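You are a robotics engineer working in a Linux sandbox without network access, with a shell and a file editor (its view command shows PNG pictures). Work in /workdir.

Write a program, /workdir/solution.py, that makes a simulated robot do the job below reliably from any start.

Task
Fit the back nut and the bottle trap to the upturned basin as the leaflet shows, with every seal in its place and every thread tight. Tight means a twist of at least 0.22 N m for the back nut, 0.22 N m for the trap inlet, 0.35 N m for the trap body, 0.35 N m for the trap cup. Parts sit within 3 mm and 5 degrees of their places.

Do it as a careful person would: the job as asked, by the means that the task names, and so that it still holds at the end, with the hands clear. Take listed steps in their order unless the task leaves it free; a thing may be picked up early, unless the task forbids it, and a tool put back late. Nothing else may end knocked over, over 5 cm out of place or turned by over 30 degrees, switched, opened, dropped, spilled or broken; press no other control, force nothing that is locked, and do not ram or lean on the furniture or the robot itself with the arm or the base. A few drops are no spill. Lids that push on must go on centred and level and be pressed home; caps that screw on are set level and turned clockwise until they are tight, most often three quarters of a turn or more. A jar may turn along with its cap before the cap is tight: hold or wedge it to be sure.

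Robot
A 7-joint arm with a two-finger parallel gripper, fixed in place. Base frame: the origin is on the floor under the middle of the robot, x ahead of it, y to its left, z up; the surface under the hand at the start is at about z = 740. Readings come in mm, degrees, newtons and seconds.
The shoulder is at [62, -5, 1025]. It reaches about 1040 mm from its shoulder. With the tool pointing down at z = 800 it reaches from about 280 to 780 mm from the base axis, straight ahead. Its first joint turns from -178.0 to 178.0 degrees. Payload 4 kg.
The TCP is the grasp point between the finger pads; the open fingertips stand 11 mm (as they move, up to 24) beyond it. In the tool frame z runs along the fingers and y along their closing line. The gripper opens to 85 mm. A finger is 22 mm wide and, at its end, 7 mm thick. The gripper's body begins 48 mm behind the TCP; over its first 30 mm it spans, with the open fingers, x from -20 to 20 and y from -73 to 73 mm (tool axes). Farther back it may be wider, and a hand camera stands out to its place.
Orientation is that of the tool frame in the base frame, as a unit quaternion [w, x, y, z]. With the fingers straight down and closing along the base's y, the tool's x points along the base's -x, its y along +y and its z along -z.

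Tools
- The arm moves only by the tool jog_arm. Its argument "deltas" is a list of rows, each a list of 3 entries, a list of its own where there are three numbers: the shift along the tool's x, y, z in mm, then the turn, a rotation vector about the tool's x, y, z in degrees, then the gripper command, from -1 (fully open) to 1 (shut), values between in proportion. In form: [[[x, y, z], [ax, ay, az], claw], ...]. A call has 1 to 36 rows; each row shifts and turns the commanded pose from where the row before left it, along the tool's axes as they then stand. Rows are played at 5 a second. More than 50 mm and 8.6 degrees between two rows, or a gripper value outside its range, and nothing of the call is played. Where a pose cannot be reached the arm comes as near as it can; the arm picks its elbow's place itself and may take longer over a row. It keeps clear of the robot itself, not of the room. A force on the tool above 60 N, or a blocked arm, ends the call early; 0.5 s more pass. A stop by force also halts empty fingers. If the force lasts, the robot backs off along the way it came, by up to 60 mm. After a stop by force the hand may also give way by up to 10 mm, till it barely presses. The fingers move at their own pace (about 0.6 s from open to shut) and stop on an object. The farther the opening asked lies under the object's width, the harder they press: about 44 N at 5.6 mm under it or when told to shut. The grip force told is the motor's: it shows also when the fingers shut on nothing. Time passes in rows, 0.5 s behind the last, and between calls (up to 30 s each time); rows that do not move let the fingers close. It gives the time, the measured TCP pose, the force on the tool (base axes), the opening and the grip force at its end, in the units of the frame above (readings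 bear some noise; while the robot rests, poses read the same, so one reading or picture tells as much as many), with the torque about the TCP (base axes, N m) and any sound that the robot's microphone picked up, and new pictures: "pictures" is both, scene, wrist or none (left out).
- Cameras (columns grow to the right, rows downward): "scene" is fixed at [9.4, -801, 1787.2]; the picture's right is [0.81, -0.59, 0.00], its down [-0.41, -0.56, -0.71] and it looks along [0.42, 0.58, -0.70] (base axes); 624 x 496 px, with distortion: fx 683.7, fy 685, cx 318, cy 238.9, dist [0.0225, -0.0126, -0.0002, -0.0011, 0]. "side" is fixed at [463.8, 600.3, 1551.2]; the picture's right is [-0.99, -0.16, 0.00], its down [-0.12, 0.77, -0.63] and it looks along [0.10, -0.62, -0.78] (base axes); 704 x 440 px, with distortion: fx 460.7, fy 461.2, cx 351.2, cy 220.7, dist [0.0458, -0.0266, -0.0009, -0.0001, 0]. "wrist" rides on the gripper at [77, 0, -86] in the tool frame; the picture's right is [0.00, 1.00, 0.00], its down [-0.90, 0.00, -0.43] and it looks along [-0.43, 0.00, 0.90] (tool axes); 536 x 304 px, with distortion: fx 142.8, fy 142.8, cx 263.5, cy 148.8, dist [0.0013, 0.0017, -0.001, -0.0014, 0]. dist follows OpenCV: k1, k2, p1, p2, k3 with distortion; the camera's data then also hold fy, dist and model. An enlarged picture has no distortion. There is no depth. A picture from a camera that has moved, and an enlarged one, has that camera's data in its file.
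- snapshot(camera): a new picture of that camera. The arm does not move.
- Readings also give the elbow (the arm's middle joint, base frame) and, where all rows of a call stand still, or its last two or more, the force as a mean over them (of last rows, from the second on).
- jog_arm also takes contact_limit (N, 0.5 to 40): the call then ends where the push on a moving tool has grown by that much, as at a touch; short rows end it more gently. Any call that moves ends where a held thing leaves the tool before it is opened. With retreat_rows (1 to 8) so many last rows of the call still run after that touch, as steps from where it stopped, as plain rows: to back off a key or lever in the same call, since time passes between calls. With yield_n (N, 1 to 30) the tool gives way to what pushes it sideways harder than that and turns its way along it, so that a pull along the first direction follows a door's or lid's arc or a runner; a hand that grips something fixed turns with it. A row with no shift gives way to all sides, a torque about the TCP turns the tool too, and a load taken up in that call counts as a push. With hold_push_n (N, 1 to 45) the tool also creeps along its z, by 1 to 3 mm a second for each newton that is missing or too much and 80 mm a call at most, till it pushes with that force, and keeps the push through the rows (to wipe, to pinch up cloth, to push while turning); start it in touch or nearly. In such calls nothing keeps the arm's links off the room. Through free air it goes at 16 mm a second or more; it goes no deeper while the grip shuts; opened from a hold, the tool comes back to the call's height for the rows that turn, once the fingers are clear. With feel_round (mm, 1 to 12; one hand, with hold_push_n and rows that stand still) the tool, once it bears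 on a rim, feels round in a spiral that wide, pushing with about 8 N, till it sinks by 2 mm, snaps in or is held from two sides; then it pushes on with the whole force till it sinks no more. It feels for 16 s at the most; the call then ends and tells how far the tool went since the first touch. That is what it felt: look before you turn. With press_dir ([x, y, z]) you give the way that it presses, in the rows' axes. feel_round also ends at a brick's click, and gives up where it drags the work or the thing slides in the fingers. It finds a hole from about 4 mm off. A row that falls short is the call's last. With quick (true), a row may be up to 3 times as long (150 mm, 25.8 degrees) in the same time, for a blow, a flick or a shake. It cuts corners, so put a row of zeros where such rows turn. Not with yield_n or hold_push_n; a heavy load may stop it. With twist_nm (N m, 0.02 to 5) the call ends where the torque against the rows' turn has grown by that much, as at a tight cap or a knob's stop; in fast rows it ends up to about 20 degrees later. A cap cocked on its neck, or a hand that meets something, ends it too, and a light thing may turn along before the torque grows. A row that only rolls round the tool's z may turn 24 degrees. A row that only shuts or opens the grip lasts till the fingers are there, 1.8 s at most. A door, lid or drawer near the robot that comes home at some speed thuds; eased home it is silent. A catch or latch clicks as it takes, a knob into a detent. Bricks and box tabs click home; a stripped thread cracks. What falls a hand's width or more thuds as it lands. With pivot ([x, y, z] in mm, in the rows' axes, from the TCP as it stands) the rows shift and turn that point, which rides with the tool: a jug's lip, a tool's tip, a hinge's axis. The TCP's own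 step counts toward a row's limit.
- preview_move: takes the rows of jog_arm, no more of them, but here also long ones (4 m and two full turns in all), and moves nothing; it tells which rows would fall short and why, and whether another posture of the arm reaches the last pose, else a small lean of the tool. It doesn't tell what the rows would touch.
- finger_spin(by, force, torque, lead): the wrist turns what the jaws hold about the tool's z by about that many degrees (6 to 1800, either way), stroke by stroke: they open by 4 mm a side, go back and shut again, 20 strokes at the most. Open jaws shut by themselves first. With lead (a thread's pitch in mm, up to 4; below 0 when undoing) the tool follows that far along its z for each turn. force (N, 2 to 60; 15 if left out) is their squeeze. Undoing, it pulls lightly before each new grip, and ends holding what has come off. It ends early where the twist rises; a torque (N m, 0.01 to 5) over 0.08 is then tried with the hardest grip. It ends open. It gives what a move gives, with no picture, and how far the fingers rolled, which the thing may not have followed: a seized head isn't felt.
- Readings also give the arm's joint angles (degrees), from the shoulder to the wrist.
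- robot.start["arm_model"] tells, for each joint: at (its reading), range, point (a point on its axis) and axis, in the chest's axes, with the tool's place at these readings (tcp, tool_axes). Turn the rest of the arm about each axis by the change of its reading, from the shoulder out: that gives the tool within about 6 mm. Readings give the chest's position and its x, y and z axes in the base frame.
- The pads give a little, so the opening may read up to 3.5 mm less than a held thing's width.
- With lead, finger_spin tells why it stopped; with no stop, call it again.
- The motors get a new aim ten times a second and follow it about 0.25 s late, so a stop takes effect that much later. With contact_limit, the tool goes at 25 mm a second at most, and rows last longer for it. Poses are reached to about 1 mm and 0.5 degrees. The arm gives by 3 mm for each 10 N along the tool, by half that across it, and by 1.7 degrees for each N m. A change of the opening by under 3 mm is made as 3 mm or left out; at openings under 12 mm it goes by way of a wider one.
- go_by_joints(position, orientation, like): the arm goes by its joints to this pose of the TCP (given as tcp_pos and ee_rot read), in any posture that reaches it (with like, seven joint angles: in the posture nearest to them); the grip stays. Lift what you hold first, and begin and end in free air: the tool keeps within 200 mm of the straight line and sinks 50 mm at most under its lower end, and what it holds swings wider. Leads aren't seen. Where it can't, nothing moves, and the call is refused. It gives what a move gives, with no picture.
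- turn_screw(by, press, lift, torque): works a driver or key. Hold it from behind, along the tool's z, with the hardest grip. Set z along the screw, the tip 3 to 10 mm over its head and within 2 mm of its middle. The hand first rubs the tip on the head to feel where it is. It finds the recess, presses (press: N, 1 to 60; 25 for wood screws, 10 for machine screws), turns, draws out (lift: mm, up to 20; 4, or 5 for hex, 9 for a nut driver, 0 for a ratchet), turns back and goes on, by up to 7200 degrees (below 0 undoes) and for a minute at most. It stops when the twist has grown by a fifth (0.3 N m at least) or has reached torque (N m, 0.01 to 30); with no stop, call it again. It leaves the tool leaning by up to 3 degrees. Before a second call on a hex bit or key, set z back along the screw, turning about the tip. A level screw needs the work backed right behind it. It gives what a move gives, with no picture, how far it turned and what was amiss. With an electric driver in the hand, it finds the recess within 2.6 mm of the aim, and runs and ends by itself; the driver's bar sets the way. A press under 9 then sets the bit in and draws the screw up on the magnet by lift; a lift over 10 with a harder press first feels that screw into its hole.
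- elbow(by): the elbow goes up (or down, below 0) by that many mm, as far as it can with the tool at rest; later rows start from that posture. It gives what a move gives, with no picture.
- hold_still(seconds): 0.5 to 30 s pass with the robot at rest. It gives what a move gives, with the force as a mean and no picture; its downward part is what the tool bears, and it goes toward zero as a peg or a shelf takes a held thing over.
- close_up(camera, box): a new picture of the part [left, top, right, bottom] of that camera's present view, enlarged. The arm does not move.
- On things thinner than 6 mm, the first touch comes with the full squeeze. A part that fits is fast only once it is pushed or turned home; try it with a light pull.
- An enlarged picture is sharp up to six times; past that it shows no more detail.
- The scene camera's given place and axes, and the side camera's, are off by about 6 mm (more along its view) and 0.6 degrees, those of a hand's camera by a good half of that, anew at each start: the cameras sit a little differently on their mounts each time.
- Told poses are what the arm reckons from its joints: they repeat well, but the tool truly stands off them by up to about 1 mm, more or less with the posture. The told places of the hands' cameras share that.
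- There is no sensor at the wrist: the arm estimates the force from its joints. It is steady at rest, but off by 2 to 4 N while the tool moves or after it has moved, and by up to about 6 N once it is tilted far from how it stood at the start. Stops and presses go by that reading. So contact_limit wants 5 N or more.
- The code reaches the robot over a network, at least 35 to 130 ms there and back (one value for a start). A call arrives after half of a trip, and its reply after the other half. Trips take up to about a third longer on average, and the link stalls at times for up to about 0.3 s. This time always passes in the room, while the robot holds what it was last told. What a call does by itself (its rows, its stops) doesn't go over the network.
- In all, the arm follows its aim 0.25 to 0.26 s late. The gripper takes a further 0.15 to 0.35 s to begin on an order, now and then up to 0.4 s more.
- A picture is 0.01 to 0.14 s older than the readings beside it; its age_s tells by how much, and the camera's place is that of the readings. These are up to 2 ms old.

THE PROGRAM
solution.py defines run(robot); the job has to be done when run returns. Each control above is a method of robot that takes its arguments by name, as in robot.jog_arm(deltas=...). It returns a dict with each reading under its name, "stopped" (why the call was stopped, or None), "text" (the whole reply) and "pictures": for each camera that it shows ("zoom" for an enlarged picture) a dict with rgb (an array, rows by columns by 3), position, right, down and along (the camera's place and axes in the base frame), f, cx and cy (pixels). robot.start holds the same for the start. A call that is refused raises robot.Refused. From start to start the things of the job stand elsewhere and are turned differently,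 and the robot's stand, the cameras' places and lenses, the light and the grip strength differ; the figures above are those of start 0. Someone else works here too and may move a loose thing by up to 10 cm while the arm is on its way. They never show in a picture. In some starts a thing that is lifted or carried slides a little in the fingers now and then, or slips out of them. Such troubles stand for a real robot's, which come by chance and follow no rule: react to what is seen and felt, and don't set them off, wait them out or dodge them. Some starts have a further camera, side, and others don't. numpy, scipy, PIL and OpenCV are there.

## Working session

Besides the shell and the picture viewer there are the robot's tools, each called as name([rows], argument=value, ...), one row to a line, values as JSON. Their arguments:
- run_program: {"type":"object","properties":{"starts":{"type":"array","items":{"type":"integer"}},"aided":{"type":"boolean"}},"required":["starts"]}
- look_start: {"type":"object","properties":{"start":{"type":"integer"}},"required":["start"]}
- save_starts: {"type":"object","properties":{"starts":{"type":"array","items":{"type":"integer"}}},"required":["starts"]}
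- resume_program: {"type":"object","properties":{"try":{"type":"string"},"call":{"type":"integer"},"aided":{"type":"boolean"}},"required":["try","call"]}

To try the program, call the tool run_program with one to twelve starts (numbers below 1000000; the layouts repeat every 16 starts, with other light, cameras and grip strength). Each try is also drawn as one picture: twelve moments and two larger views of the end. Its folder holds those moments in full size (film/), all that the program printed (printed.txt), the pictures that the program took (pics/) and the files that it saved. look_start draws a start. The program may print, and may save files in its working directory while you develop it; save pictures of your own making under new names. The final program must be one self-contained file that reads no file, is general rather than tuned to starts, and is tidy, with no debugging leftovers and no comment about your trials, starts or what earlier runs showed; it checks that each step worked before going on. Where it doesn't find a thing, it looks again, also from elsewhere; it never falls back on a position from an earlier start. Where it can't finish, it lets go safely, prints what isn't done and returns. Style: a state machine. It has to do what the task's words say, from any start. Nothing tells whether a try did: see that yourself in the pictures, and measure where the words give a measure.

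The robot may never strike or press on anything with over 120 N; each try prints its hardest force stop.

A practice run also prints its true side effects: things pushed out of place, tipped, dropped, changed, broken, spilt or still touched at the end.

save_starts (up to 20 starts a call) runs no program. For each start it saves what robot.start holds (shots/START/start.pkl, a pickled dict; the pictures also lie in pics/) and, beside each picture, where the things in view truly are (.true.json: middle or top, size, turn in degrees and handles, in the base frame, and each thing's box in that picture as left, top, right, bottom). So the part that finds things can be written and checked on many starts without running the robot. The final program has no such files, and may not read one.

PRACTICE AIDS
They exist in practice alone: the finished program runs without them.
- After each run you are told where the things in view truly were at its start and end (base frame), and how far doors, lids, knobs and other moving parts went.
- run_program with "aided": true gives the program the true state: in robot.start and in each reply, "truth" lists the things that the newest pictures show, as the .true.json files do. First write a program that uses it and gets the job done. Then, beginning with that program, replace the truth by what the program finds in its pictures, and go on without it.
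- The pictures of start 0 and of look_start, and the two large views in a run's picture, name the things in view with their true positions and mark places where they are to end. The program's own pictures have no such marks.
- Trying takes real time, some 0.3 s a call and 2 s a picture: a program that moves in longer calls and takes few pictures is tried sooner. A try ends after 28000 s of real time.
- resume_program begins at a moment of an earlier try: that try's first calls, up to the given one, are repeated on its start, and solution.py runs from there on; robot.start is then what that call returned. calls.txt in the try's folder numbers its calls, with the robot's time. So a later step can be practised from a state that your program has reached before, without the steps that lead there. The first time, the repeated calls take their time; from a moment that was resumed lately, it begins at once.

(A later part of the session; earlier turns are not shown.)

```bash
cd /workdir; cat src/c_vision.py; cat src/d_room.py
```

```text
# ---------------------------------------------------------------- vision

PLANAR = (1, 1, 0, 0, 0, 1)
UPRIGHT = (1, 1, 1, 0, 0, 1)
FREE = (1, 1, 1, 1, 1, 1)


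class Picture:
    """An undistorted picture with its camera's pose."""

    def __init__(self, shot, correction=Pose()):
        self.shot, self.correction, self.rgb = shot, correction, shot['rgb']
        self.pose = Pose(shot['position'], np.c_[shot['right'], shot['down'], shot['along']]) @ correction
        self.f, self.centre = shot['f'], np.array([shot['cx'], shot['cy']])
        self.scan_maps = {}

    def widened(self, factor):
        """The picture stretched sideways, so that a ring that is squashed between the fingers looks round."""
        rgb = cv2.resize(self.rgb, None, fx=factor, fy=1)
        return Picture({**self.shot, 'rgb': rgb, 'cx': (self.centre[0] + 0.5) * factor - 0.5}, self.correction)

    def masked(self, mask):
        """The picture with only those edges that are at the mask."""
        picture = copy.copy(self)
        picture.edge_field = self.edge_field * cv2.dilate(np.float32(mask), np.ones((7, 7)))[..., None]
        picture.scan_maps = {}
        return picture

    def project(self, points):
        q = self.pose.inv @ points
        return (self.f * q[..., :2] / np.maximum(q[..., 2:], 1) + self.centre).astype(np.float32)

    def shows(self, points):
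        uv = self.project(points)
        return ((uv > 2) & (uv < np.subtract(self.rgb.shape[1::-1], 3))).all(-1)

    def pixel_size(self, point):
        return (self.pose.inv @ point)[2] / self.f

    def sample(self, image, points):
        """Values of an image of this picture's size at a two-dimensional array of points."""
        return cv2.remap(image, self.project(points), None, cv2.INTER_LINEAR)

    @cached_property
    def edge_field(self):
        """Edge strength from 0 to 1 times the doubled normal direction; soft shadows are left out."""
        image = cv2.GaussianBlur(np.sqrt(self.rgb.astype(np.float32) + 10), (0, 0), 1.1)
        image = image @ np.float32([[0.33, 0.5, 0], [0.34, -0.5, 0.4], [0.33, 0, -0.4]])
        slopes = [cv2.Sobel(image, -1, *order) * 50 + 128 for order in ((1, 0), (0, 1))]
        gx, gy = [s - cv2.medianBlur(np.clip(s + 0.5, 0, 255).astype(np.uint8), 13) for s in slopes]
        doubled = cv2.GaussianBlur(np.dstack([(gx ** 2 - gy ** 2).sum(2), (2 * gx * gy).sum(2)]), (0, 0), 0.6)
        strength = np.sqrt(np.linalg.norm(doubled, axis=2)) + 1e-3
        scale = cv2.dilate(strength, np.ones((7, 7))) + 3.5 * max(np.percentile(strength, 30), 2)
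        return doubled / (strength * scale)[..., None]

    @cached_property
    def busy(self):
        """From 0 where the picture is plain to 1 at clear edges."""
        return cv2.dilate(np.clip(np.linalg.norm(self.edge_field, axis=2) * 4 - 1.8, 0, 1), np.ones((3, 3)))

    def doubled_normals(self, points, tangents):
        tx, ty = unit(self.project(points + tangents) - self.project(points)).T
        return np.c_[ty ** 2 - tx ** 2, -2 * tx * ty]

    def match(self, points, tangents, reach):
        """For each outline point: the direction across the edge, the offset of the best edge, its strength."""
        across = unit(np.cross(tangents, points - self.pose.p))
        offsets = np.linspace(-1, 1, 25) * max(reach, self.pixel_size(points.mean(0)))
        field = self.sample(self.edge_field, points[:, None] + across[:, None] * offsets[:, None])
        response = np.einsum('nkc,nc->nk', field, self.doubled_normals(points, tangents))
        response = np.maximum(cv2.blur(response, (1, 5)), 0)
        best = (response * (1 - 0.3 * np.abs(offsets) / offsets[-1])).argmax(1)
        return across, offsets[best], response[np.arange(len(best)), best]

    def scan(self, points, tangents, shifts, spread):
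        """Summed edge support of an outline for each of many shifts, and how many of its points are in view."""
        if spread not in self.scan_maps:
            angles = np.arange(12) * np.pi / 6
            maps = np.maximum(self.edge_field @ np.float32([np.cos(angles), np.sin(angles)]), 0) ** 2
            maps = np.dstack([cv2.dilate(m, np.ones((2 * spread + 1,) * 2)) for m in np.moveaxis(maps, 2, 0)])
            self.scan_maps[spread] = np.pad(maps, ((1, 1), (1, 1), (0, 0)), constant_values=np.nan)
        maps = self.scan_maps[spread]
        normals = self.doubled_normals(points, tangents)
        bins = np.rint(np.arctan2(normals[:, 1], normals[:, 0]) * 6 / np.pi).astype(int) % 12
        q = np.float32(self.pose.inv @ points) + np.float32(shifts @ self.pose.R)[:, None]
        u, v = [np.clip(self.f * q[..., k] / np.maximum(q[..., 2], 1) + self.centre[k] + 1.5, 0, maps.shape[1 - k] - 1).astype(int)
                for k in (0, 1)]
        values = maps[v, u, bins]
        return np.nansum(values, 1), np.isfinite(values).sum(1)


def visible_edges(solids, pose, picture, step, screens):
    points, tangents = outline(solids, pose, picture.pose.p, step, screens)
    seen = picture.shows(points)
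    return points[seen], tangents[seen]


def robust_solve(rows, offsets, weights, stiffness, scale):
    """Least squares that plays down the offsets that do not agree with the rest."""
    step = np.zeros(rows.shape[1])
    for attempt in range(4):
        w = weights / (1 + ((offsets - rows @ step) / (scale * (1 if attempt else 3))) ** 2)
        step = np.linalg.solve(rows.T * w @ rows + np.diag(stiffness), rows.T * w @ offsets)
    return step


def edge_strengths(solids, pose, pictures, step, screens):
    """For each point of the outline in each picture, how clear an edge lies under it."""
    views = [(picture, *visible_edges(solids, pose, picture, step, screens)) for picture in pictures]
    return np.concatenate([[0], *(picture.match(*edges, 0.45)[2] ** 2 for picture, *edges in views if len(edges[0]))])


def support(solids, pose, pictures, step=2.0, screens=()):
    """The share of the outline that lies on edges."""
    return edge_strengths(solids, pose, pictures, step, screens).mean()


def even_support(solids, pose, pictures, screens):
    """Like support, but low unless edges show in every picture and direction; also the outline's length."""
    shares, length = [], 0
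    for picture in pictures:
        points, tangents = visible_edges(solids, pose, picture, 2, screens)
        if len(points) < 5:
            shares += [0] * 4
            continue
        strengths, normals = picture.match(points, tangents, 0.45)[2], picture.doubled_normals(points, tangents)
        bins = np.rint(np.arctan2(normals[:, 1], normals[:, 0]) * 2 / np.pi) % 4
        shares += [np.mean(strengths[bins == k] ** 2) for k in range(4) if np.sum(bins == k) > 3]
        length += 2 * len(points) / len(pictures)
    return np.exp(np.mean(np.log(np.add(shares or 0, 0.02)))) - 0.02, length


def refine(solids, pose, pictures, freedom, reaches=(3, 2, 1.2, 0.8), step=2.0, screens=(), frame=np.eye(3)):
    """Draws the outline onto the edges; freedom names the shifts and turns allowed, in the axes of frame."""
    stiffness = np.where(freedom, [0.1, 0.1, 0.1, 0.01, 0.01, 0.01], 1e9)
    for reach in reaches:
        views = [(picture, *visible_edges(solids, pose, picture, step, screens)) for picture in pictures]
        views = [(points, *picture.match(points, tangents, reach)) for picture, points, tangents in views if len(points)]
        if not views:
            break
        points, across, offsets, strengths = map(np.concatenate, zip(*views))
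        pivot = points.mean(0)
        rows = np.c_[across @ frame, np.radians(np.cross(points - pivot, across)) @ frame]
        change = robust_solve(rows, offsets, strengths ** 2, stiffness, reach / 3)
        pose = pose.turned(frame @ change[3:], pivot).moved(frame @ change[:3])
    return pose


def search(solids, poses, pictures, shifts, pitch, step=4.0, screens=(), keep=3):
    """The best few of the given poses, each moved by the one of the shifts at which it finds most edges."""
    shifts = np.reshape(shifts, (-1, 3))
    found = []
    for pose in poses:
        total, count, expected = np.zeros(len(shifts)), np.zeros(len(shifts)), 1
        for picture in pictures:
            points, tangents = outline(solids, pose, picture.pose.p, step, screens)
            if len(points):
                spread = round(0.55 * pitch * picture.f / np.linalg.norm(points.mean(0) - picture.pose.p))
                summed, seen = picture.scan(points, tangents, shifts, int(np.clip(spread, 1, 6)))
                total, count, expected = total + summed, count + seen, max(expected, len(points))
        scores = total / np.maximum(count, 0.8 * expected)
        found.append((scores.max(), pose.moved(shifts[scores.argmax()])))
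    return [pose for _, pose in sorted(found, key=lambda item: -item[0])[:keep]]


def best_fit(solids, poses, pictures, freedom, reaches, step):
    """Refines each pose and returns the best with its support."""
    fits = [refine(solids, pose, pictures, freedom, reaches, step) for pose in poses]
    return max(((pose, support(solids, pose, pictures, step)) for pose in fits), key=lambda fit: fit[1])


def calibrate(pictures, sightings, height):
    """From sightings of one point of known height: its place and the error of the camera's mount."""
    def misfit(x):
        place, correction = np.r_[x[:2], height], Pose(x[2:5], turn(x[5:]))
        errors = []
        for picture, sighting in zip(pictures, sightings):
            local = picture.pose.inv @ sighting
            error = correction @ local - picture.pose.inv @ place
            errors.append(error - 0.7 * (error @ unit(local)) * unit(local))
        return np.concatenate([*errors, 0.04 * x[2:5], 0.3 * x[5:]])

    x = least_squares(misfit, np.r_[np.mean(sightings, axis=0)[:2], np.zeros(6)], loss='soft_l1', f_scale=0.4).x
    return np.r_[x[:2], height], Pose(x[2:5], turn(x[5:])), np.sqrt(np.mean(misfit(x) ** 2))


# ---------------------------------------------------------------- what is known of the room

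def disc(radius, hole=-1):
    """An averaging kernel in the form of a disc or a ring; sizes in cells."""
    distance = np.linalg.norm(grid(np.zeros(3), np.ceil(radius), 1), axis=-1)
    kernel = np.float32((distance <= radius) & (distance > hole))
    return kernel / kernel.sum()


def attitudes(part, thorough):
    """The ways a part may be turned: how it rests on a flat top or, if thorough, how it may lean on something."""
    if part is BODY and not thorough:
        return [turn(yaw * Z) @ turn(tilt * X) @ turn(roll * Z) for tilt, roll, step in
                ((0, 0, 20), (180, 0, 20), (90, 0, 10), (90, 180, 10)) for yaw in range(0, 360, step)]
    tilts = range(12, 180, 12) if thorough else (0, 180) if part.flat else (0, 111 if part is INLET else 90, 180)
    return [turn(yaw * Z) @ turn(tilt * X) for tilt in tilts if tilt <= 96 or not part.two_way
            for yaw in np.linspace(0, 360, 1 + int(31 * np.sin(np.radians(tilt))), endpoint=False)]


def aim_outlet(pose, pictures):
    """Turns a standing body about its axis to the middle of the angles at which its outlet fits best."""
    for yaws in (np.arange(-21, 22, 1.5), np.arange(-5, 5.1, 0.5)):
        shares = np.array([support(BODY.solids[1:], pose.turned(yaw * Z, pose.p), pictures, 2, [(BODY.solids[:1], pose)])
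                           for yaw in yaws])
        weights = np.maximum(shares - (0.9 if len(yaws) > 21 else 0.6) * shares.max(), 1e-6)
        pose = pose.turned(np.average(yaws, weights=weights) * Z, pose.p)
    return pose


@dataclass
class Fit:
    """A part's model laid over pictures: the share of its outline that lies on edges, and the outline's length."""
    part: Part
    pose: Pose
    share: float
    length: float
    colour: float

    @property
    def weight(self):
        """The evidence for the fit; less for an upturned cup, whose mouth looks much like its bright closed end."""
        return (self.share - 0.05) * self.length * (0.75 if self.part is CUP and self.pose.tilt > 135 else 1)


class Room:
    """Where the fixed things and the parts were last seen."""
    CELL = 4

    def __init__(self):
        self.table = 740.0
        self.basin = self.leaflet = self.board = None
        self.white = np.full(3, 175.0)
        self.loose = {}
        self.fitted = {}

    def bodies(self, without=()):
        """Everything known, as pairs of solids and pose."""
        fixed = [(BASIN, self.basin), (LEAFLET, self.leaflet), (BOARD, self.board)]
        parts = [(part.solids, pose) for part, pose in {**self.loose, **self.fitted}.items() if part not in without]
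        return [(solids, pose) for solids, pose in fixed + parts if pose is not None]

    def stack(self, without=()):
        return [(BASIN[:2], self.basin)] + [(p.solids, pose) for p, pose in self.fitted.items() if p not in without]

    def gaps(self, balls, without=()):
        """Distances from balls (x, y, z, radius) to the table and then to each solid near them."""
        points, radii = balls[:, :3], balls[:, 3]
        gaps = [(points[:, 2] - radii).min() - self.table]
        for solids, pose in self.bodies(without):
            for solid in solids:
                centre, radius = solid.ball
                near = np.linalg.norm(points - pose @ centre, axis=1) < radius + radii + 25
                if near.any():
                    gaps.append((solid.gap(pose.inv @ points[near]) - radii[near]).min())
        return np.array(gaps)

    def stack_top(self):
        return self.table + max([STUB_TOP] + [part.seat + part.height for part in self.fitted])

    def ground(self, points):
        """The height of the table or of the basin's dome under points."""
        dome = BASIN[0].corners[:1:-1]
        radius = np.linalg.norm(level(points - self.basin.p), axis=-1)
        return self.table + np.interp(radius, dome.real, dome.imag, right=0)

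    def goal(self, part):
        """Where a part belongs; the body's outlet points to the right, midway between two clamps."""
        return self.basin @ Pose(part.seat * Z, turn(-90 * Z))

    def cells(self, height):
        cells = grid((650, 0, height), 760, self.CELL)
        return cells + self.ground(cells)[..., None] * Z

    def likeness(self, paint, picture):
        return np.float32(paint.likeness(picture.rgb / self.white))

    def showing(self, part, picture):
        """Where a picture has the colour of a part, in light or in shade."""
        return self.likeness(replace(part.paint, darkest=0.6 * part.paint.darkest), picture)

    def top_view(self, paint, pictures, height):
        return np.max([picture.sample(self.likeness(paint, picture), self.cells(height)) for picture in pictures], axis=0)

    def colour_at(self, pictures, points):
        return np.median(np.vstack([p.sample(p.rgb, points[None])[0][p.shows(points)] for p in pictures]), axis=0)

    def find_basin(self, pictures):
        start = Pose((650, 0, self.table))
        poses = search(BASIN_MARKS, [start], pictures, box(400, 4), 4, 6)
        pose, share = best_fit(BASIN_MARKS, poses, pictures, PLANAR, (6, 4, 3), 3)
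        if share < 0.2:
            return
        turned = [pose.turned(angle * Z, pose.p) for angle in range(-44, 45, 2)]
        pose = max(turned, key=lambda candidate: support(CLAMPS, candidate, pictures, 4))
        self.basin = refine((*CLAMPS, STUB), pose, pictures, PLANAR, (4, 3, 2))
        self.white = self.colour_at(pictures, self.basin @ (70 * spokes(70, 5) + 65 * Z))

    def find_leaflet(self, pictures):
        behind = self.basin.p + 290 * X
        poses = [Pose(behind, turn(angle * Z)) for angle in np.arange(-24, 25, 1.5)]
        poses = search((SHEET,), poses, pictures, box(200, 5), 5, 14, keep=6)
        pose, share = best_fit((SHEET,), poses, pictures, PLANAR, (8, 5, 3), 6)
        if share > 0.3:
            self.leaflet = pose

    def find_board(self, pictures):
        wood = cv2.morphologyEx(np.uint8(self.top_view(WOOD, pictures, 12) > 0.5), cv2.MORPH_CLOSE, np.ones((5, 5)))
        wood = cv2.filter2D(np.float32(wood), -1, disc(80 / self.CELL))
        wood *= np.linalg.norm(self.cells(0) - self.basin.p, axis=-1) < 700
        if wood.max() < 0.4:
            return
        centre = self.cells(0)[np.unravel_index(wood.argmax(), wood.shape)]
        poses = [Pose(centre, turn(angle * Z)) for angle in range(0, 180, 3)]
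        poses = search(BOARD[:1], poses, pictures, box(80, 5), 5, 14)
        poses += [pose.turned(180 * Z, pose.p) for pose in poses]
        pose, share = best_fit(BOARD, poses, pictures, PLANAR, (6, 4, 3), 4)
        if share > 0.22:
            self.board = pose

    def unexplained(self, picture, part):
        """Which pixels do not belong to another known thing; what the part may lie on is left in."""
        mask = np.ones(picture.rgb.shape[:2], np.float32)
        beds = (*BOARD, BASIN[0]) if part.flat and part is not WHITE else BOARD
        for solids, pose in self.bodies([part]):
            for solid in (solid for solid in solids if not any(solid is bed for bed in beds)):
                points = pose @ solid.skin(25)
                uv = picture.project(points[(picture.pose.inv @ points)[:, 2] > 40])
                if len(uv) > 2:
                    cv2.fillConvexPoly(mask, cv2.convexHull(np.int32(uv)), 0)
        return cv2.erode(mask, np.ones((7, 7)))

    def likely_places(self, part, pictures):
        """Places, best first, where something of the part's colour and size stands alone and unaccounted for."""
        cells = self.cells(15 if part.flat else 28)
        cue = np.zeros(cells.shape[:2], np.float32)
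        if part.flat:
            kernel = disc(part.radius / self.CELL + 0.5, part.bore / self.CELL - 0.5)
            around = disc(part.bore / self.CELL - 1)
        else:
            kernel, around = disc(28 / self.CELL), disc(80 / self.CELL, 55 / self.CELL)
        for picture in pictures:
            image = self.likeness(part.paint if part.flat else CHROME, picture) * picture.busy * self.unexplained(picture, part)
            view = picture.sample(cv2.blur(image, (2, 2)), cells)
            cue = np.maximum(cue, cv2.filter2D(view, -1, kernel) - 0.8 * cv2.filter2D(view, -1, around))
        reach = np.linalg.norm(level(cells), axis=-1)
        cue *= (reach > 280) & (reach < 1050) & (cells[..., 0] > 170)
        peaks = np.argwhere((cue == cv2.dilate(cue, np.ones((19, 19)))) & (cue > 0.06))
        places = [cells[peak] for peak in sorted(map(tuple, peaks), key=lambda peak: -cue[peak])]
        if self.board and part in PEDESTALS:
            peg = self.board @ PEDESTALS[part] + PEDESTAL_TOP * Z
            places.sort(key=lambda place: np.linalg.norm(level(place - peg)) > 25)
        return places

    def resting(self, part, R, place):
        """The pose of a part turned by R with its middle over a place and its lowest point on the ground."""
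        pose = Pose(-R @ part.middle, R)
        return pose.moved(level(place) + (self.ground(place) - (pose @ part.skin)[:, 2].min()) * Z)

    def fit(self, part, poses, pictures, shifts):
        """The best fit of a part near any of the poses."""
        screens = self.stack([part])
        poses = search(part.solids, poses, pictures, shifts, 2.4, screens=screens, keep=4)
        poses = [refine(part.solids, pose, pictures, FREE, (2.5, 1.5, 1), 3, screens) for pose in poses]
        fits = [self.judge(part, pose, pictures) for pose in poses]
        return max(fits, key=lambda fit: fit.weight)

    def judge(self, part, pose, pictures):
        share, length = even_support(part.solids, pose, pictures, self.stack([part]))
        colour = np.mean([picture.sample(self.showing(part, picture), pose @ part.wall[None]) for picture in pictures])
        clash = min(gap(solids, place, pose @ part.skin).min() for solids, place in self.stack([part]))
        sunk = self.table - (pose @ part.skin)[:, 2].min()
        return Fit(part, pose, share if colour > 0.25 and clash > -4 and sunk < 4 else 0, length, colour)

    def come_to_rest(self, fit, pictures):
        """Takes the errors in height and tilt out of a fit that is close to a way in which the part can rest."""
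        part, pose = fit.part, fit.pose
        middle = pose @ part.middle
        if part.two_way and pose.tilt > 90:
            pose = pose.turned(180 * pose.R[:, 0], middle)
        axis = min([Z, -Z] + ([] if part.flat else [unit(level(pose.axis))]), key=lambda v: angle_between(v, pose.axis))
        rest = pose.turned(swing(pose.axis, axis), middle)
        heights = self.table + np.array([0, BOARD_TOP, PEDESTAL_TOP] if part.flat else [0]) - (rest @ part.skin)[:, 2].min()
        rest = rest.moved(min(heights, key=abs) * Z)
        if angle_between(axis, pose.axis) < 8 and min(np.abs(heights)) < 3.5:
            lying = abs(axis[2]) < 0.5
            freedom, frame = ((1, 1, 0, 1, 0, 1), turn(heading(axis) * Z)) if lying else (PLANAR, np.eye(3))
            rest = refine(part.solids, rest, pictures, freedom, (2, 1.2, 0.8), 2, self.stack([part]), frame)
            if part is BODY and not lying:
                rest = aim_outlet(rest, pictures)
            if self.judge(part, rest, pictures).share > 0.8 * fit.share:
                return rest
        return refine(part.solids, pose, pictures, FREE, (1, 0.8), 2, self.stack([part]))

    def fit_anywhere(self, part, pictures, place, thorough):
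        """The best fit of a part that rests round about a place, on the ground or on whatever else is near."""
        poses = [self.resting(part, R, place) for R in attitudes(part, thorough)]
        uneven = self.gaps(np.array([[*place, 10 * thorough]]), [part] if thorough else LEAFLET_ORDER)[1:].min(initial=99) < 35
        shifts = box(29, 2.4, np.arange(0, 25 if uneven else 1, 4))
        if part is BODY and thorough:
            barrels = search(part.solids[:1], poses, pictures, shifts, 2.4, keep=4)
            barrels = [refine(part.solids[:1], pose, pictures, FREE, (2.5, 1.5), 3) for pose in barrels]
            poses, shifts = [pose @ Pose(R=turn(roll * Z)) for pose in barrels for roll in range(0, 360, 10)], np.zeros(3)
        return self.fit(part, poses, pictures, shifts)

    def recognise(self, parts, pictures, place):
        """Finds out which of the parts lies at a place and how, and notes it. Returns that part or None."""
        fits = []
        for thorough in (False, True):
            fits += [self.fit_anywhere(part, pictures, place, thorough) for part in parts]
            best = max(fits, key=lambda fit: fit.weight)
            if best.share > max(best.part.clarity * (0.4 if thorough else 0.8), 0.12):
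                self.loose[best.part] = self.come_to_rest(best, pictures)
                return best.part
        return None

    def on_peg(self, part):
        pose = self.loose[part]
        return pose.tilt < 4 and abs(pose.p[2] - self.table - PEDESTAL_TOP) < 1.8 and self.ground(pose.p) == self.table

    def threaded(self, part):
        """Whether a loose part sits round a peg of the board or on the stack."""
        pegs = [self.basin.p] + ([self.board @ place for place in PEDESTALS.values()] if self.board else [])
        return np.linalg.norm(level(pegs - self.loose[part] @ part.middle), axis=1).min() < part.radius

    def confirm(self, part, picture, tool, width):
        """Whether a last picture from close by shows the part where it was seen; corrects its place a little."""
        screens, before = [(finger_blocks(width), tool), *self.stack()], self.loose[part]
        pose = search(part.solids, [before], [picture], box(9, 1.5), 1.5, 3, screens)[0]
        pose = refine(part.solids, pose, [picture], (1, 1, 0, 0, 0, 0), (1.5, 1, 0.8), 2, screens)
        if support(part.solids, pose, [picture], 2, screens) < 0.5 * part.clarity or np.linalg.norm(pose.p - before.p) > 4:
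            return False
        self.loose[part] = pose if part.flat else before.moved((pose.p - before.p) / 2)
        return True

    def in_hand(self, part, expected, picture, tool, width):
        """The pose of a held part, which may have slid or pivoted between the pads; None if it is not seen."""
        if part.soft:
            picture, width = picture.widened(2 * part.radius / width), 2 * part.radius
        screens = [(finger_blocks(width), tool)]
        shifts = box(12, 1.5)[..., (0, 2, 1)] @ tool.R.T
        pivoted = [expected.turned(angle * tool.R[:, 1], tool @ (12 * Z)) for angle in range(-30, 31, 5)]
        slid = search(part.solids, [expected], [picture], shifts, 1.5, 3, screens)[0]
        guesses = [(expected, (1, 1, 0, 0, 0, 0)), (slid, (1, 1, 1, 0, 0, 0))]
        guesses += [(pose, (1, 1, 1, 0, 1, 0)) for pose in search(part.solids, pivoted, [picture], shifts, 1.5, 3, screens)]
        poses = [refine(part.solids, pose, [picture], FREE if width < part.radius else freedom, (2, 1.2, 0.8), 2, screens, tool.R)
                 for pose, freedom in guesses]
        shares = np.array([support(part.solids, pose, [picture], 2, screens) for pose in poses])
        if shares.max() < 0.35 * part.clarity:
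            return None
        pose = poses[np.argmax(shares * (1.45, 1.25, 1, 1, 1))]
        return pose.moved((expected.p - pose.p) @ tool.R[:, 1] * tool.R[:, 1]) if part.soft else pose

    def on_stack(self, part, pictures):
        """The pose of a part that is in its place or hangs on the stack over it; None if it is not there."""
        if part in (BLUE, RED, GREEN):
            pictures = [picture.masked(self.showing(part, picture) > 0.3) for picture in pictures]
        goal = self.goal(part)
        middle = goal @ part.middle
        upright = [goal.turned(yaw * Z, middle) for yaw in (range(0, 360, 5) if part is BODY else (0,))]
        seated = self.fit(part, upright, pictures, np.arange(0, part.run_in + 2, 1.5)[:, None] * Z)
        tilts = range(10, 180, 12) if part is BLUE else (9, 17, 25, 33, 42)
        askew = [goal.turned(tilt * towards(yaw), middle) for tilt in tilts for yaw in range(0, 360, 20)]
        askew += upright[::3] + ([] if part.two_way else [goal.turned(180 * X, middle)])
        lifts = np.arange(0, self.stack_top() + 14 - goal.p[2], 2.4)
        hung = self.fit(part, askew, pictures, box(17, 2.4, lifts))
        best = hung if hung.weight > 1.1 * seated.weight else seated
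        least = max(part.clarity * (0.45 if best.colour > 0.6 else 0.6), 0.12, self.showing_through(best, pictures))
        return best.pose if best.share > least else None

    def showing_through(self, fit, pictures):
        """The share that is seen of those edges of the stack which a part would hide if it were there."""
        *below, top = self.stack([fit.part])
        bare = edge_strengths(*top, pictures, 2, below)
        covered = edge_strengths(*top, pictures, 2, [*below, (fit.part.solids, fit.pose)])
        return (bare.sum() - covered.sum()) / max(len(bare) - len(covered), 30)
```

```bash
cd /workdir; cat src/e_arm.py; cat dev/tail.py
```

```text
# ---------------------------------------------------------------- the arm

SHOULDER = np.array([60.0, 0.0, 1025.0])
UPPER_ARM, FOREARM, HAND = 420.8, 314.4, 309.5
JOINT_LIMITS = np.array([175, 126, 175, 145, 175, 117, 175])
STRETCH = 727.0
OPEN = 85.0


class Trouble(Exception):
    """A step did not go as it was meant to."""


def tip(width):
    """How far the fingertips stand beyond the TCP at an opening."""
    return 11 + 57.15 * (np.sqrt(1 - ((width / 2 - 5.4) / 57.15) ** 2) - 0.76)


def hand_balls(width):
    """The hand at an opening as balls (x, y, z, radius) in the tool frame, all but the fingers with a margin."""
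    finger = [(x, 3.5, 0, 0) for x in (-11, 0, 11)]
    finger += [(x, 3.5, -z, 3.5) for x in (-7.5, 0, 7.5) for z in np.arange(3.5, 39, 7)]
    finger += [(x, y, z, radius) for side, y, z, radius in ((6, 8, -42, 10), (9, 20, -54, 14)) for x in (-side, side)]
    fingers = [np.multiply(np.add(finger, (0, width / 2, tip(width), 0)), (1, side, 1, 1)) for side in (-1, 1)]
    body = [(0, y, -70, 26) for y in range(-54, 55, 18)] + [(0, 0, -z, 53) for z in range(115, 330, 30)]
    housings = [(-42, 0, -95, 31), (50, 0, -95, 35), (76, 0, -95, 35)] + [(54, y, -146, 36) for y in (-26, 0, 26)]
    return np.vstack([*fingers, body, housings])


def finger_blocks(width):
    return tuple(Block((-11, y, tip(width) - 45), (11, y + 7, tip(width))) for y in (width / 2, -width / 2 - 7))


def hand(yaw, lean=(0, 0, 0)):
    """The tool pointing down with its camera towards yaw, then leant by a level rotation vector."""
    return turn(lean) @ turn(yaw * Z) @ np.diag([1, -1, -1])


def yaw_and_lean(R):
    lean = swing(-Z, R[:, 2])
    return heading(turn(-lean) @ R[:, 0]), lean


def posture(pose):
    """Joint angles with the elbow up, and the places of the elbow and the wrist."""
    def about(a, b, axis):
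        return np.degrees(np.arctan2(np.linalg.det([a, b, axis]), a @ b))

    wrist = pose.p - HAND * pose.axis
    span = min(np.linalg.norm(wrist - SHOULDER), UPPER_ARM + FOREARM - 0.1)
    bearing = heading(wrist - SHOULDER)
    pitch = angle_between(Z, wrist - SHOULDER) - np.degrees(
        np.arccos(np.clip((UPPER_ARM ** 2 + span ** 2 - FOREARM ** 2) / (2 * UPPER_ARM * span), -1, 1)))
    elbow = SHOULDER + UPPER_ARM * (np.cos(np.radians(pitch)) * Z + np.sin(np.radians(pitch)) * towards(bearing))
    forearm = unit(wrist - elbow)
    hinge = unit(np.cross(forearm, pose.axis))
    return np.array([bearing, pitch, 0, angle_between(elbow - SHOULDER, forearm), about(towards(bearing + 90), hinge, -forearm),
                     angle_between(forearm, pose.axis), about(-hinge, pose.R[:, 1], -pose.axis)]), elbow, wrist


def stretch(pose):
    return np.linalg.norm(pose.p - HAND * pose.axis - SHOULDER)


def strain(pose, margin=12):
    """How awkward a pose is for the arm; infinite within margin degrees of a joint's end or of a straight wrist."""
    if stretch(pose) > STRETCH + (6 if margin < 6 else 0):
        return np.inf
    joints = posture(pose)[0]
    if (np.abs(joints) > JOINT_LIMITS - margin).any() or joints[5] < 10 + margin or abs(joints[4]) > 125 - margin:
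        return np.inf
    return (((180 - pose.tilt) / 35) ** 2 + (joints[4] / 90) ** 4 + (joints[6] / 130) ** 4
            + (max(stretch(pose) - 690, 0) / 50) ** 2)


def within_reach(pose):
    """The pose, drawn level towards the shoulder if it is too far out."""
    offset = pose.p - HAND * pose.axis - SHOULDER
    excess = np.linalg.norm(level(offset)) - np.sqrt((STRETCH - 2) ** 2 - offset[2] ** 2)
    return pose.moved(-max(excess, 0) * unit(level(offset)))


def between(start, end, step=40.0):
    """Poses on the way from start to end; the wrist rolls the way round that its joint allows."""
    (yaw, lean), (last_yaw, last_lean) = yaw_and_lean(start.R), yaw_and_lean(end.R)
    roll = wrap(last_yaw - yaw)
    if abs(roll) > 8:
        roll += 360 * round((posture(end)[0][6] - posture(start)[0][6] - roll) / 360)
    count = 1 + int(max(np.linalg.norm(end.p - start.p) / step, np.hypot(roll, np.linalg.norm(last_lean - lean)) / 7.5))
    return [Pose(start.p + share * (end.p - start.p), hand(yaw + share * roll, lean + share * (last_lean - lean)))
            for share in np.arange(1, count + 1) / count]


class Arm:
    """Moves the tool, works the gripper and takes pictures with the hand camera."""

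    def __init__(self, robot):
        self.robot = robot
        self.opening = OPEN
        self.correction = Pose()
        self.lost = False
        self.strength = 34.0
        self.read(robot.start)
        self.lens = Picture(robot.start['pictures']['wrist'])
        self.mount = self.pose.inv @ self.lens.pose

    def read(self, reply):
        self.pose = Pose(reply['tcp_pos'], Rotation.from_quat(np.roll(reply['ee_rot'], -1)).as_matrix())
        self.width, self.joints, self.elbow = reply['grip_width'], np.array(reply['joint angles']), reply['elbow']
        self.lost = self.lost or 'left the tool' in (reply['stopped'] or '')
        self.strength = reply['grip_force'] if self.opening == 0 else self.strength
        return reply

    def holding(self, width):
        return not self.lost and abs(self.width - width) < 4.5

    def row(self, step):
        return [step.p.tolist(), Rotation.from_matrix(step.R).as_rotvec(degrees=True).tolist(), float(1 - 2 * self.opening / OPEN)]

    def play(self, poses, **options):
        """Goes through closely spaced poses. Returns False if a limit on force or twist ended the move early."""
        rows = [self.row(a.inv @ b) for a, b in zip([self.pose, *poses], poses)]
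        for first in range(0, len(rows), 36):
            stopped = self.read(self.robot.jog_arm(deltas=rows[first:first + 36], **options))['stopped']
            if stopped and 'asked' in stopped:
                return False
            if stopped:
                raise Trouble(stopped)
        return True

    def move(self, *poses, step=40.0, **options):
        legs = zip([self.pose, *poses], poses)
        return self.play([pose for start, end in legs for pose in between(start, end, step)], **options)

    def settle(self, pose):
        """Takes out what is left of the way to a pose that the tool is close to."""
        for _ in range(3):
            if np.linalg.norm(pose.p - self.pose.p) < 0.45 and Rotation.from_matrix(pose.R @ self.pose.R.T).magnitude() < 0.005:
                break
            self.move(pose)

    def feel(self, pose, force=7):
        """Goes slowly towards a pose until it touches. Returns how far it fell short."""
        self.move(pose, step=3, contact_limit=force)
        return np.linalg.norm(pose.p - self.pose.p)

    def grip(self, opening):
        if min(opening, OPEN) != self.opening:
            self.opening, self.lost = min(opening, OPEN), False
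            self.read(self.robot.jog_arm(deltas=[self.row(Pose())]))

    def feel_round(self):
        """Presses down lightly and feels in a spiral for the hole."""
        down = (-self.pose.R[2]).tolist()
        self.read(self.robot.jog_arm(deltas=[self.row(Pose())] * 5, hold_push_n=8, feel_round=5, press_dir=down))

    def raise_elbow(self):
        """The elbow drifts sideways in long moves; this brings it back up, where the planning takes it to be."""
        if np.linalg.norm(self.elbow - posture(self.pose)[1]) > 120:
            self.read(self.robot.elbow(by=250))

    def contorted(self):
        return np.abs(self.joints - posture(self.pose)[0]).max() > 70

    def unwind(self, pose):
        """Goes by the joints to a pose in free air, with the elbow up."""
        self.read(self.robot.go_by_joints(position=pose.p.tolist(), like=posture(pose)[0].tolist(),
                                          orientation=np.roll(Rotation.from_matrix(pose.R).as_quat(), 1).tolist()))

    def spin(self, torque):
        """Screws on what is between the jaws. Returns the degrees turned and whether the torque was reached."""
        reply = self.read(self.robot.finger_spin(by=1440, force=20, torque=torque, lead=2.3))
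        self.opening = min(self.width, OPEN)
        self.play([self.pose.turned(-np.sign(self.joints[6]) * angle * Z, self.pose.p)
                   for angle in np.arange(8, abs(self.joints[6]) - 110, 8)])
        return abs(reply.get('fingers rolled', 0)), 'rose to the torque' in reply['text']

    def heave(self):
        """Turns clockwise with the hardest grip until the pads slip, which evens out an early stop of spin."""
        self.grip(0)
        self.play([self.pose.turned(-angle * Z, self.pose.p) for angle in range(4, 41, 4)], twist_nm=1.4)

    def picture(self, point, radius):
        """An enlarged picture of a ball."""
        balls = (self.pose @ self.mount).inv @ point + radius * np.vstack([np.eye(3), -np.eye(3)])
        uv = self.lens.project(self.lens.pose @ balls)
        size = np.array(self.lens.rgb.shape[1::-1])
        low, high = np.clip(uv.min(0), 0, size - 20), np.clip(uv.max(0), 20, size)
        return self.close_up([*low, *high])

    def wide_picture(self):
        """The middle of the half of the view in which the fingers do not show."""
        height, width = self.lens.rgb.shape[:2]
        return self.close_up([width / 4, 0, 3 * width / 4, height / 2 + 1])

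    def close_up(self, box):
        shot = self.robot.close_up(camera='wrist', box=[int(edge) for edge in box])['pictures']['zoom']
        return Picture(shot, self.correction)


# ================= DEV ONLY =================
import pickle as _pk, time as _t, builtins as _b
np.set_printoptions(precision=1, suppress=True, linewidth=200)
_N = {BLACK:'thick black washer'}
class _Spy:
    def __init__(s, r): s.r = r; s.n = 0; s.truth = {}; s.clock = 0; s.note(r.start); s.start = r.start; s.Refused = r.Refused
    def note(s, x):
        for t in x.get('truth') or []: s.truth[t['name']] = t
        s.clock = x.get('clock', s.clock); s.gf = x.get('grip_force', 0); return x
    def __getattr__(s, k):
        def f(**kw):
            x = getattr(s.r, k)(**kw); s.n += 1
            ex = [l for l in x['text'].split('\n') if l.startswith(('heard', 'out of reach', 'fingers rolled', 'felt', 'feel')) or (l.startswith('stopped') and 'as much as was asked' not in l)]
            if ex or 'feel_round' in kw: _log('     !', k, 'FEELROUND' if 'feel_round' in kw else '', [l[:110] for l in ex])
            return s.note(x)
        return f
_F = open('log.txt', 'w'); _S = []; _K = [0]
def _log(*a): _b.print(*a, file=_F, flush=True)
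def print(*a): _log('  >>', *a); str(a[0]).startswith(('Not done', 'The trap')) and _b.print(a[0])
def _short(p): return p.name.replace('trap ', '').replace('back ', '').replace('dip ', '').split()[0] if p else '-'
def _err(part, pose):
    t = _S[0].truth.get(_N.get(part, part.name))
    if t is None or pose is None: return ''
    pts = pose @ part.skin; m = pose @ part.middle + (11.3 * pose.R[:, 0] if part is BODY else 0)
    return 'err%s tilt%.0f/%d' % (m - t['centre'], pose.tilt, t['tilt']) + (' yaw%.0f/%d' % (heading(pose.R[:, 0]), t['yaw']) if part is BODY else '')
def _save(tag, pics, part=None, pose=None, screens=(), **extra):
    _K[0] += 1; name = 'z%03d_%s' % (_K[0], tag); ims = []
    for p in pics:
        im = p.rgb[:, :, ::-1].copy()
        if pose is not None:
            for u, v in p.project(outline(part.solids, pose, p.pose.p, 2, screens)[0]):
                if 1 <= u < im.shape[1] - 1 and 1 <= v < im.shape[0] - 1: im[int(v + .5), int(u + .5)] = (0, 255, 255)
        ims.append(im)
    if ims: cv2.imwrite(name + '.jpg', np.hstack(ims), [1, 93])
    enc = lambda q: None if q is None else (q.p, q.R)
    R = _S[1].room
    _pk.dump(dict(pics=[dict(rgb=p.rgb, position=p.pose.p, right=p.pose.R[:, 0], down=p.pose.R[:, 1], along=p.pose.R[:, 2], f=p.f, cx=p.centre[0], cy=p.centre[1]) for p in pics],
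        part=part and part.name, pose=enc(pose), truth=dict(_S[0].truth), tool=enc(_S[1].arm.pose), width=_S[1].arm.width,
        room=dict(table=R.table, white=R.white, basin=enc(R.basin), leaflet=enc(R.leaflet), board=enc(R.board), loose={p.name: enc(q) for p, q in R.loose.items()}, fitted={p.name: enc(q) for p, q in R.fitted.items()}),
        **{k: enc(v) if isinstance(v, Pose) else v for k, v in extra.items()}), open(name + '.pkl', 'wb'))
    return name[:4]
def _wrap(cls, name, after):
    f = getattr(cls, name)
    def g(self, *a, **k):
        before = dict(self.loose) if cls is Room else None
        r = f(self, *a, **k); after(self, r, before, *a, **k); return r
    setattr(cls, name, g)
def _fs(tool, w): return [(finger_blocks(w), tool)]
def _sh(R, part, pose, pics, screens=None): return -1 if pose is None else even_support(part.solids, pose, pics, R.stack([part]))[0] if screens is None else support(part.solids, pose, pics, 2, screens)
_wrap(Room, 'recognise', lambda R, r, b, parts, pics, place: _log('   ', _save('rec_' + _short(r or parts[0]), pics, r, R.loose.get(r), place=place, parts=[p.name for p in parts]), 'recognise', _short(r), place if r is None else R.loose[r].p, r and '%.2f' % _sh(R, r, R.loose[r], pics), r and _err(r, R.loose[r])))
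_wrap(Room, 'confirm', lambda R, r, b, part, pic, tool, w: _log('   ', _save('con_' + _short(part), [pic], part, R.loose[part], _fs(tool, w), before=b[part]), 'confirm', r, R.loose[part].p - b[part].p, '%.2f' % _sh(R, part, R.loose[part], [pic], _fs(tool, w)), _err(part, R.loose[part])))
_wrap(Room, 'in_hand', lambda R, r, b, part, ex, pic, tool, w: _log('   ', _save('hand_' + _short(part), [pic], part, r, _fs(tool, w), expected=ex), 'in_hand', r and (r @ part.middle - ex @ part.middle) @ tool.R, r and swing(ex.axis, r.axis) @ tool.R, '%.2f' % (_sh(R, part, r, [pic.widened(38.8 / w)], _fs(tool, 38.8)) if part.soft else _sh(R, part, r, [pic], _fs(tool, w))), _err(part, r), 'exp', _err(part, ex)))
_wrap(Room, 'on_stack', lambda R, r, b, part, pics: _log('   ', _save('chk_' + _short(part), pics, part, r, R.stack([part])), 'on_stack', r and r.p - R.goal(part).p, '%.2f' % _sh(R, part, r, pics), _err(part, r or R.goal(part))))
_wrap(Room, 'find_board', lambda R, r, b, pics: _log('   ', _save('sur', pics), 'board', R.board and R.board.p))
_wrap(Arm, 'feel', lambda A, r, b, pose, *a: _log('    feel left', pose.p - A.pose.p))
def _gl(P, g, part, to=None): _log('    grasp', g and 'pitch %d open %d lean %.0f' % (180 - g.tool.tilt, g.opening, 180 - (P.room.loose[part] @ g.tool).tilt), to and '-> %s tilt %.0f lean %.0f' % (to.p, to.tilt, 180 - (to @ g.tool).tilt) or '')
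_wrap(Planner, 'grasp_to_fit', lambda P, r, b, part: _gl(P, r, part))
_wrap(Planner, 'grasp_to_shift', lambda P, r, b, part: _gl(P, r[0], part, r[1]))
_cal = calibrate
def calibrate(*a):
    r = _cal(*a); _log('    cal', len(a[0]), r[0], r[1].p, Rotation.from_matrix(r[1].R).as_rotvec(degrees=True), '%.2f' % r[2]); return r
def _state(name):
    f = getattr(Job, name)
    def g(self):
        _log('#%d t%.0f %s %s w%.1f tries%d g%.0f' % (_S[0].n, _S[0].clock, name.upper(), _short(self.part), self.arm.width, self.tries, _S[0].gf))
        dj = self.arm.joints - posture(self.arm.pose)[0]
        if np.abs(dj).max() > 45: _log('    joints', self.arm.joints.round(), 'off', dj.round())
        R = self.room; enc = lambda q: None if q is None else (q.p.tolist(), q.R.tolist())
        if name == 'find': _log('STATE', _S[0].n, repr(dict(table=float(R.table), white=R.white.tolist(), basin=enc(R.basin), leaflet=enc(R.leaflet), board=enc(R.board), corr=enc(self.arm.correction), opening=float(self.arm.opening), loose={p.name: enc(q) for p, q in R.loose.items()}, fitted=len(R.fitted))))
        return f(self)
    g.__name__ = name; setattr(Job, name, g)
for _n in 'begin survey calibrate search find nudge unseat pick set_down carry place tighten check centre press recover let_go finish'.split(): _state(_n)
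RESUME = None
def run(robot):
    _S[:] = [_Spy(robot)]
    if 'wrist' not in robot.start['pictures']: _S[0].start = dict(robot.start, pictures=robot.snapshot(camera='wrist')['pictures'])
    job = Job(_S[0]); _S.append(job); t0 = _t.process_time()
    if RESUME:
        n, d, first = RESUME; _S[0].n += n; R = job.room; dec = lambda q: q and Pose(*q)
        R.table, R.white, R.basin, R.leaflet, R.board = d['table'], np.array(d['white']), dec(d['basin']), dec(d['leaflet']), dec(d['board'])
        R.loose = {p: dec(d['loose'][p.name]) for p in LEAFLET_ORDER if p.name in d['loose']}; R.fitted = {p: R.goal(p) for p in LEAFLET_ORDER[:d['fitted']]}
        job.arm.correction, job.arm.opening, job.calibrated, job.begin = dec(d['corr']), min(job.arm.width, 85) if first != 'find' else d['opening'], True, getattr(job, first)
    try: job.run()
    except Exception:
        import traceback; _log(traceback.format_exc()); _b.print(traceback.format_exc()[-900:])
    _b.print('calls', _S[0].n, 'clock %.0f cpu %.0f' % (_S[0].clock, _t.process_time() - t0))
```

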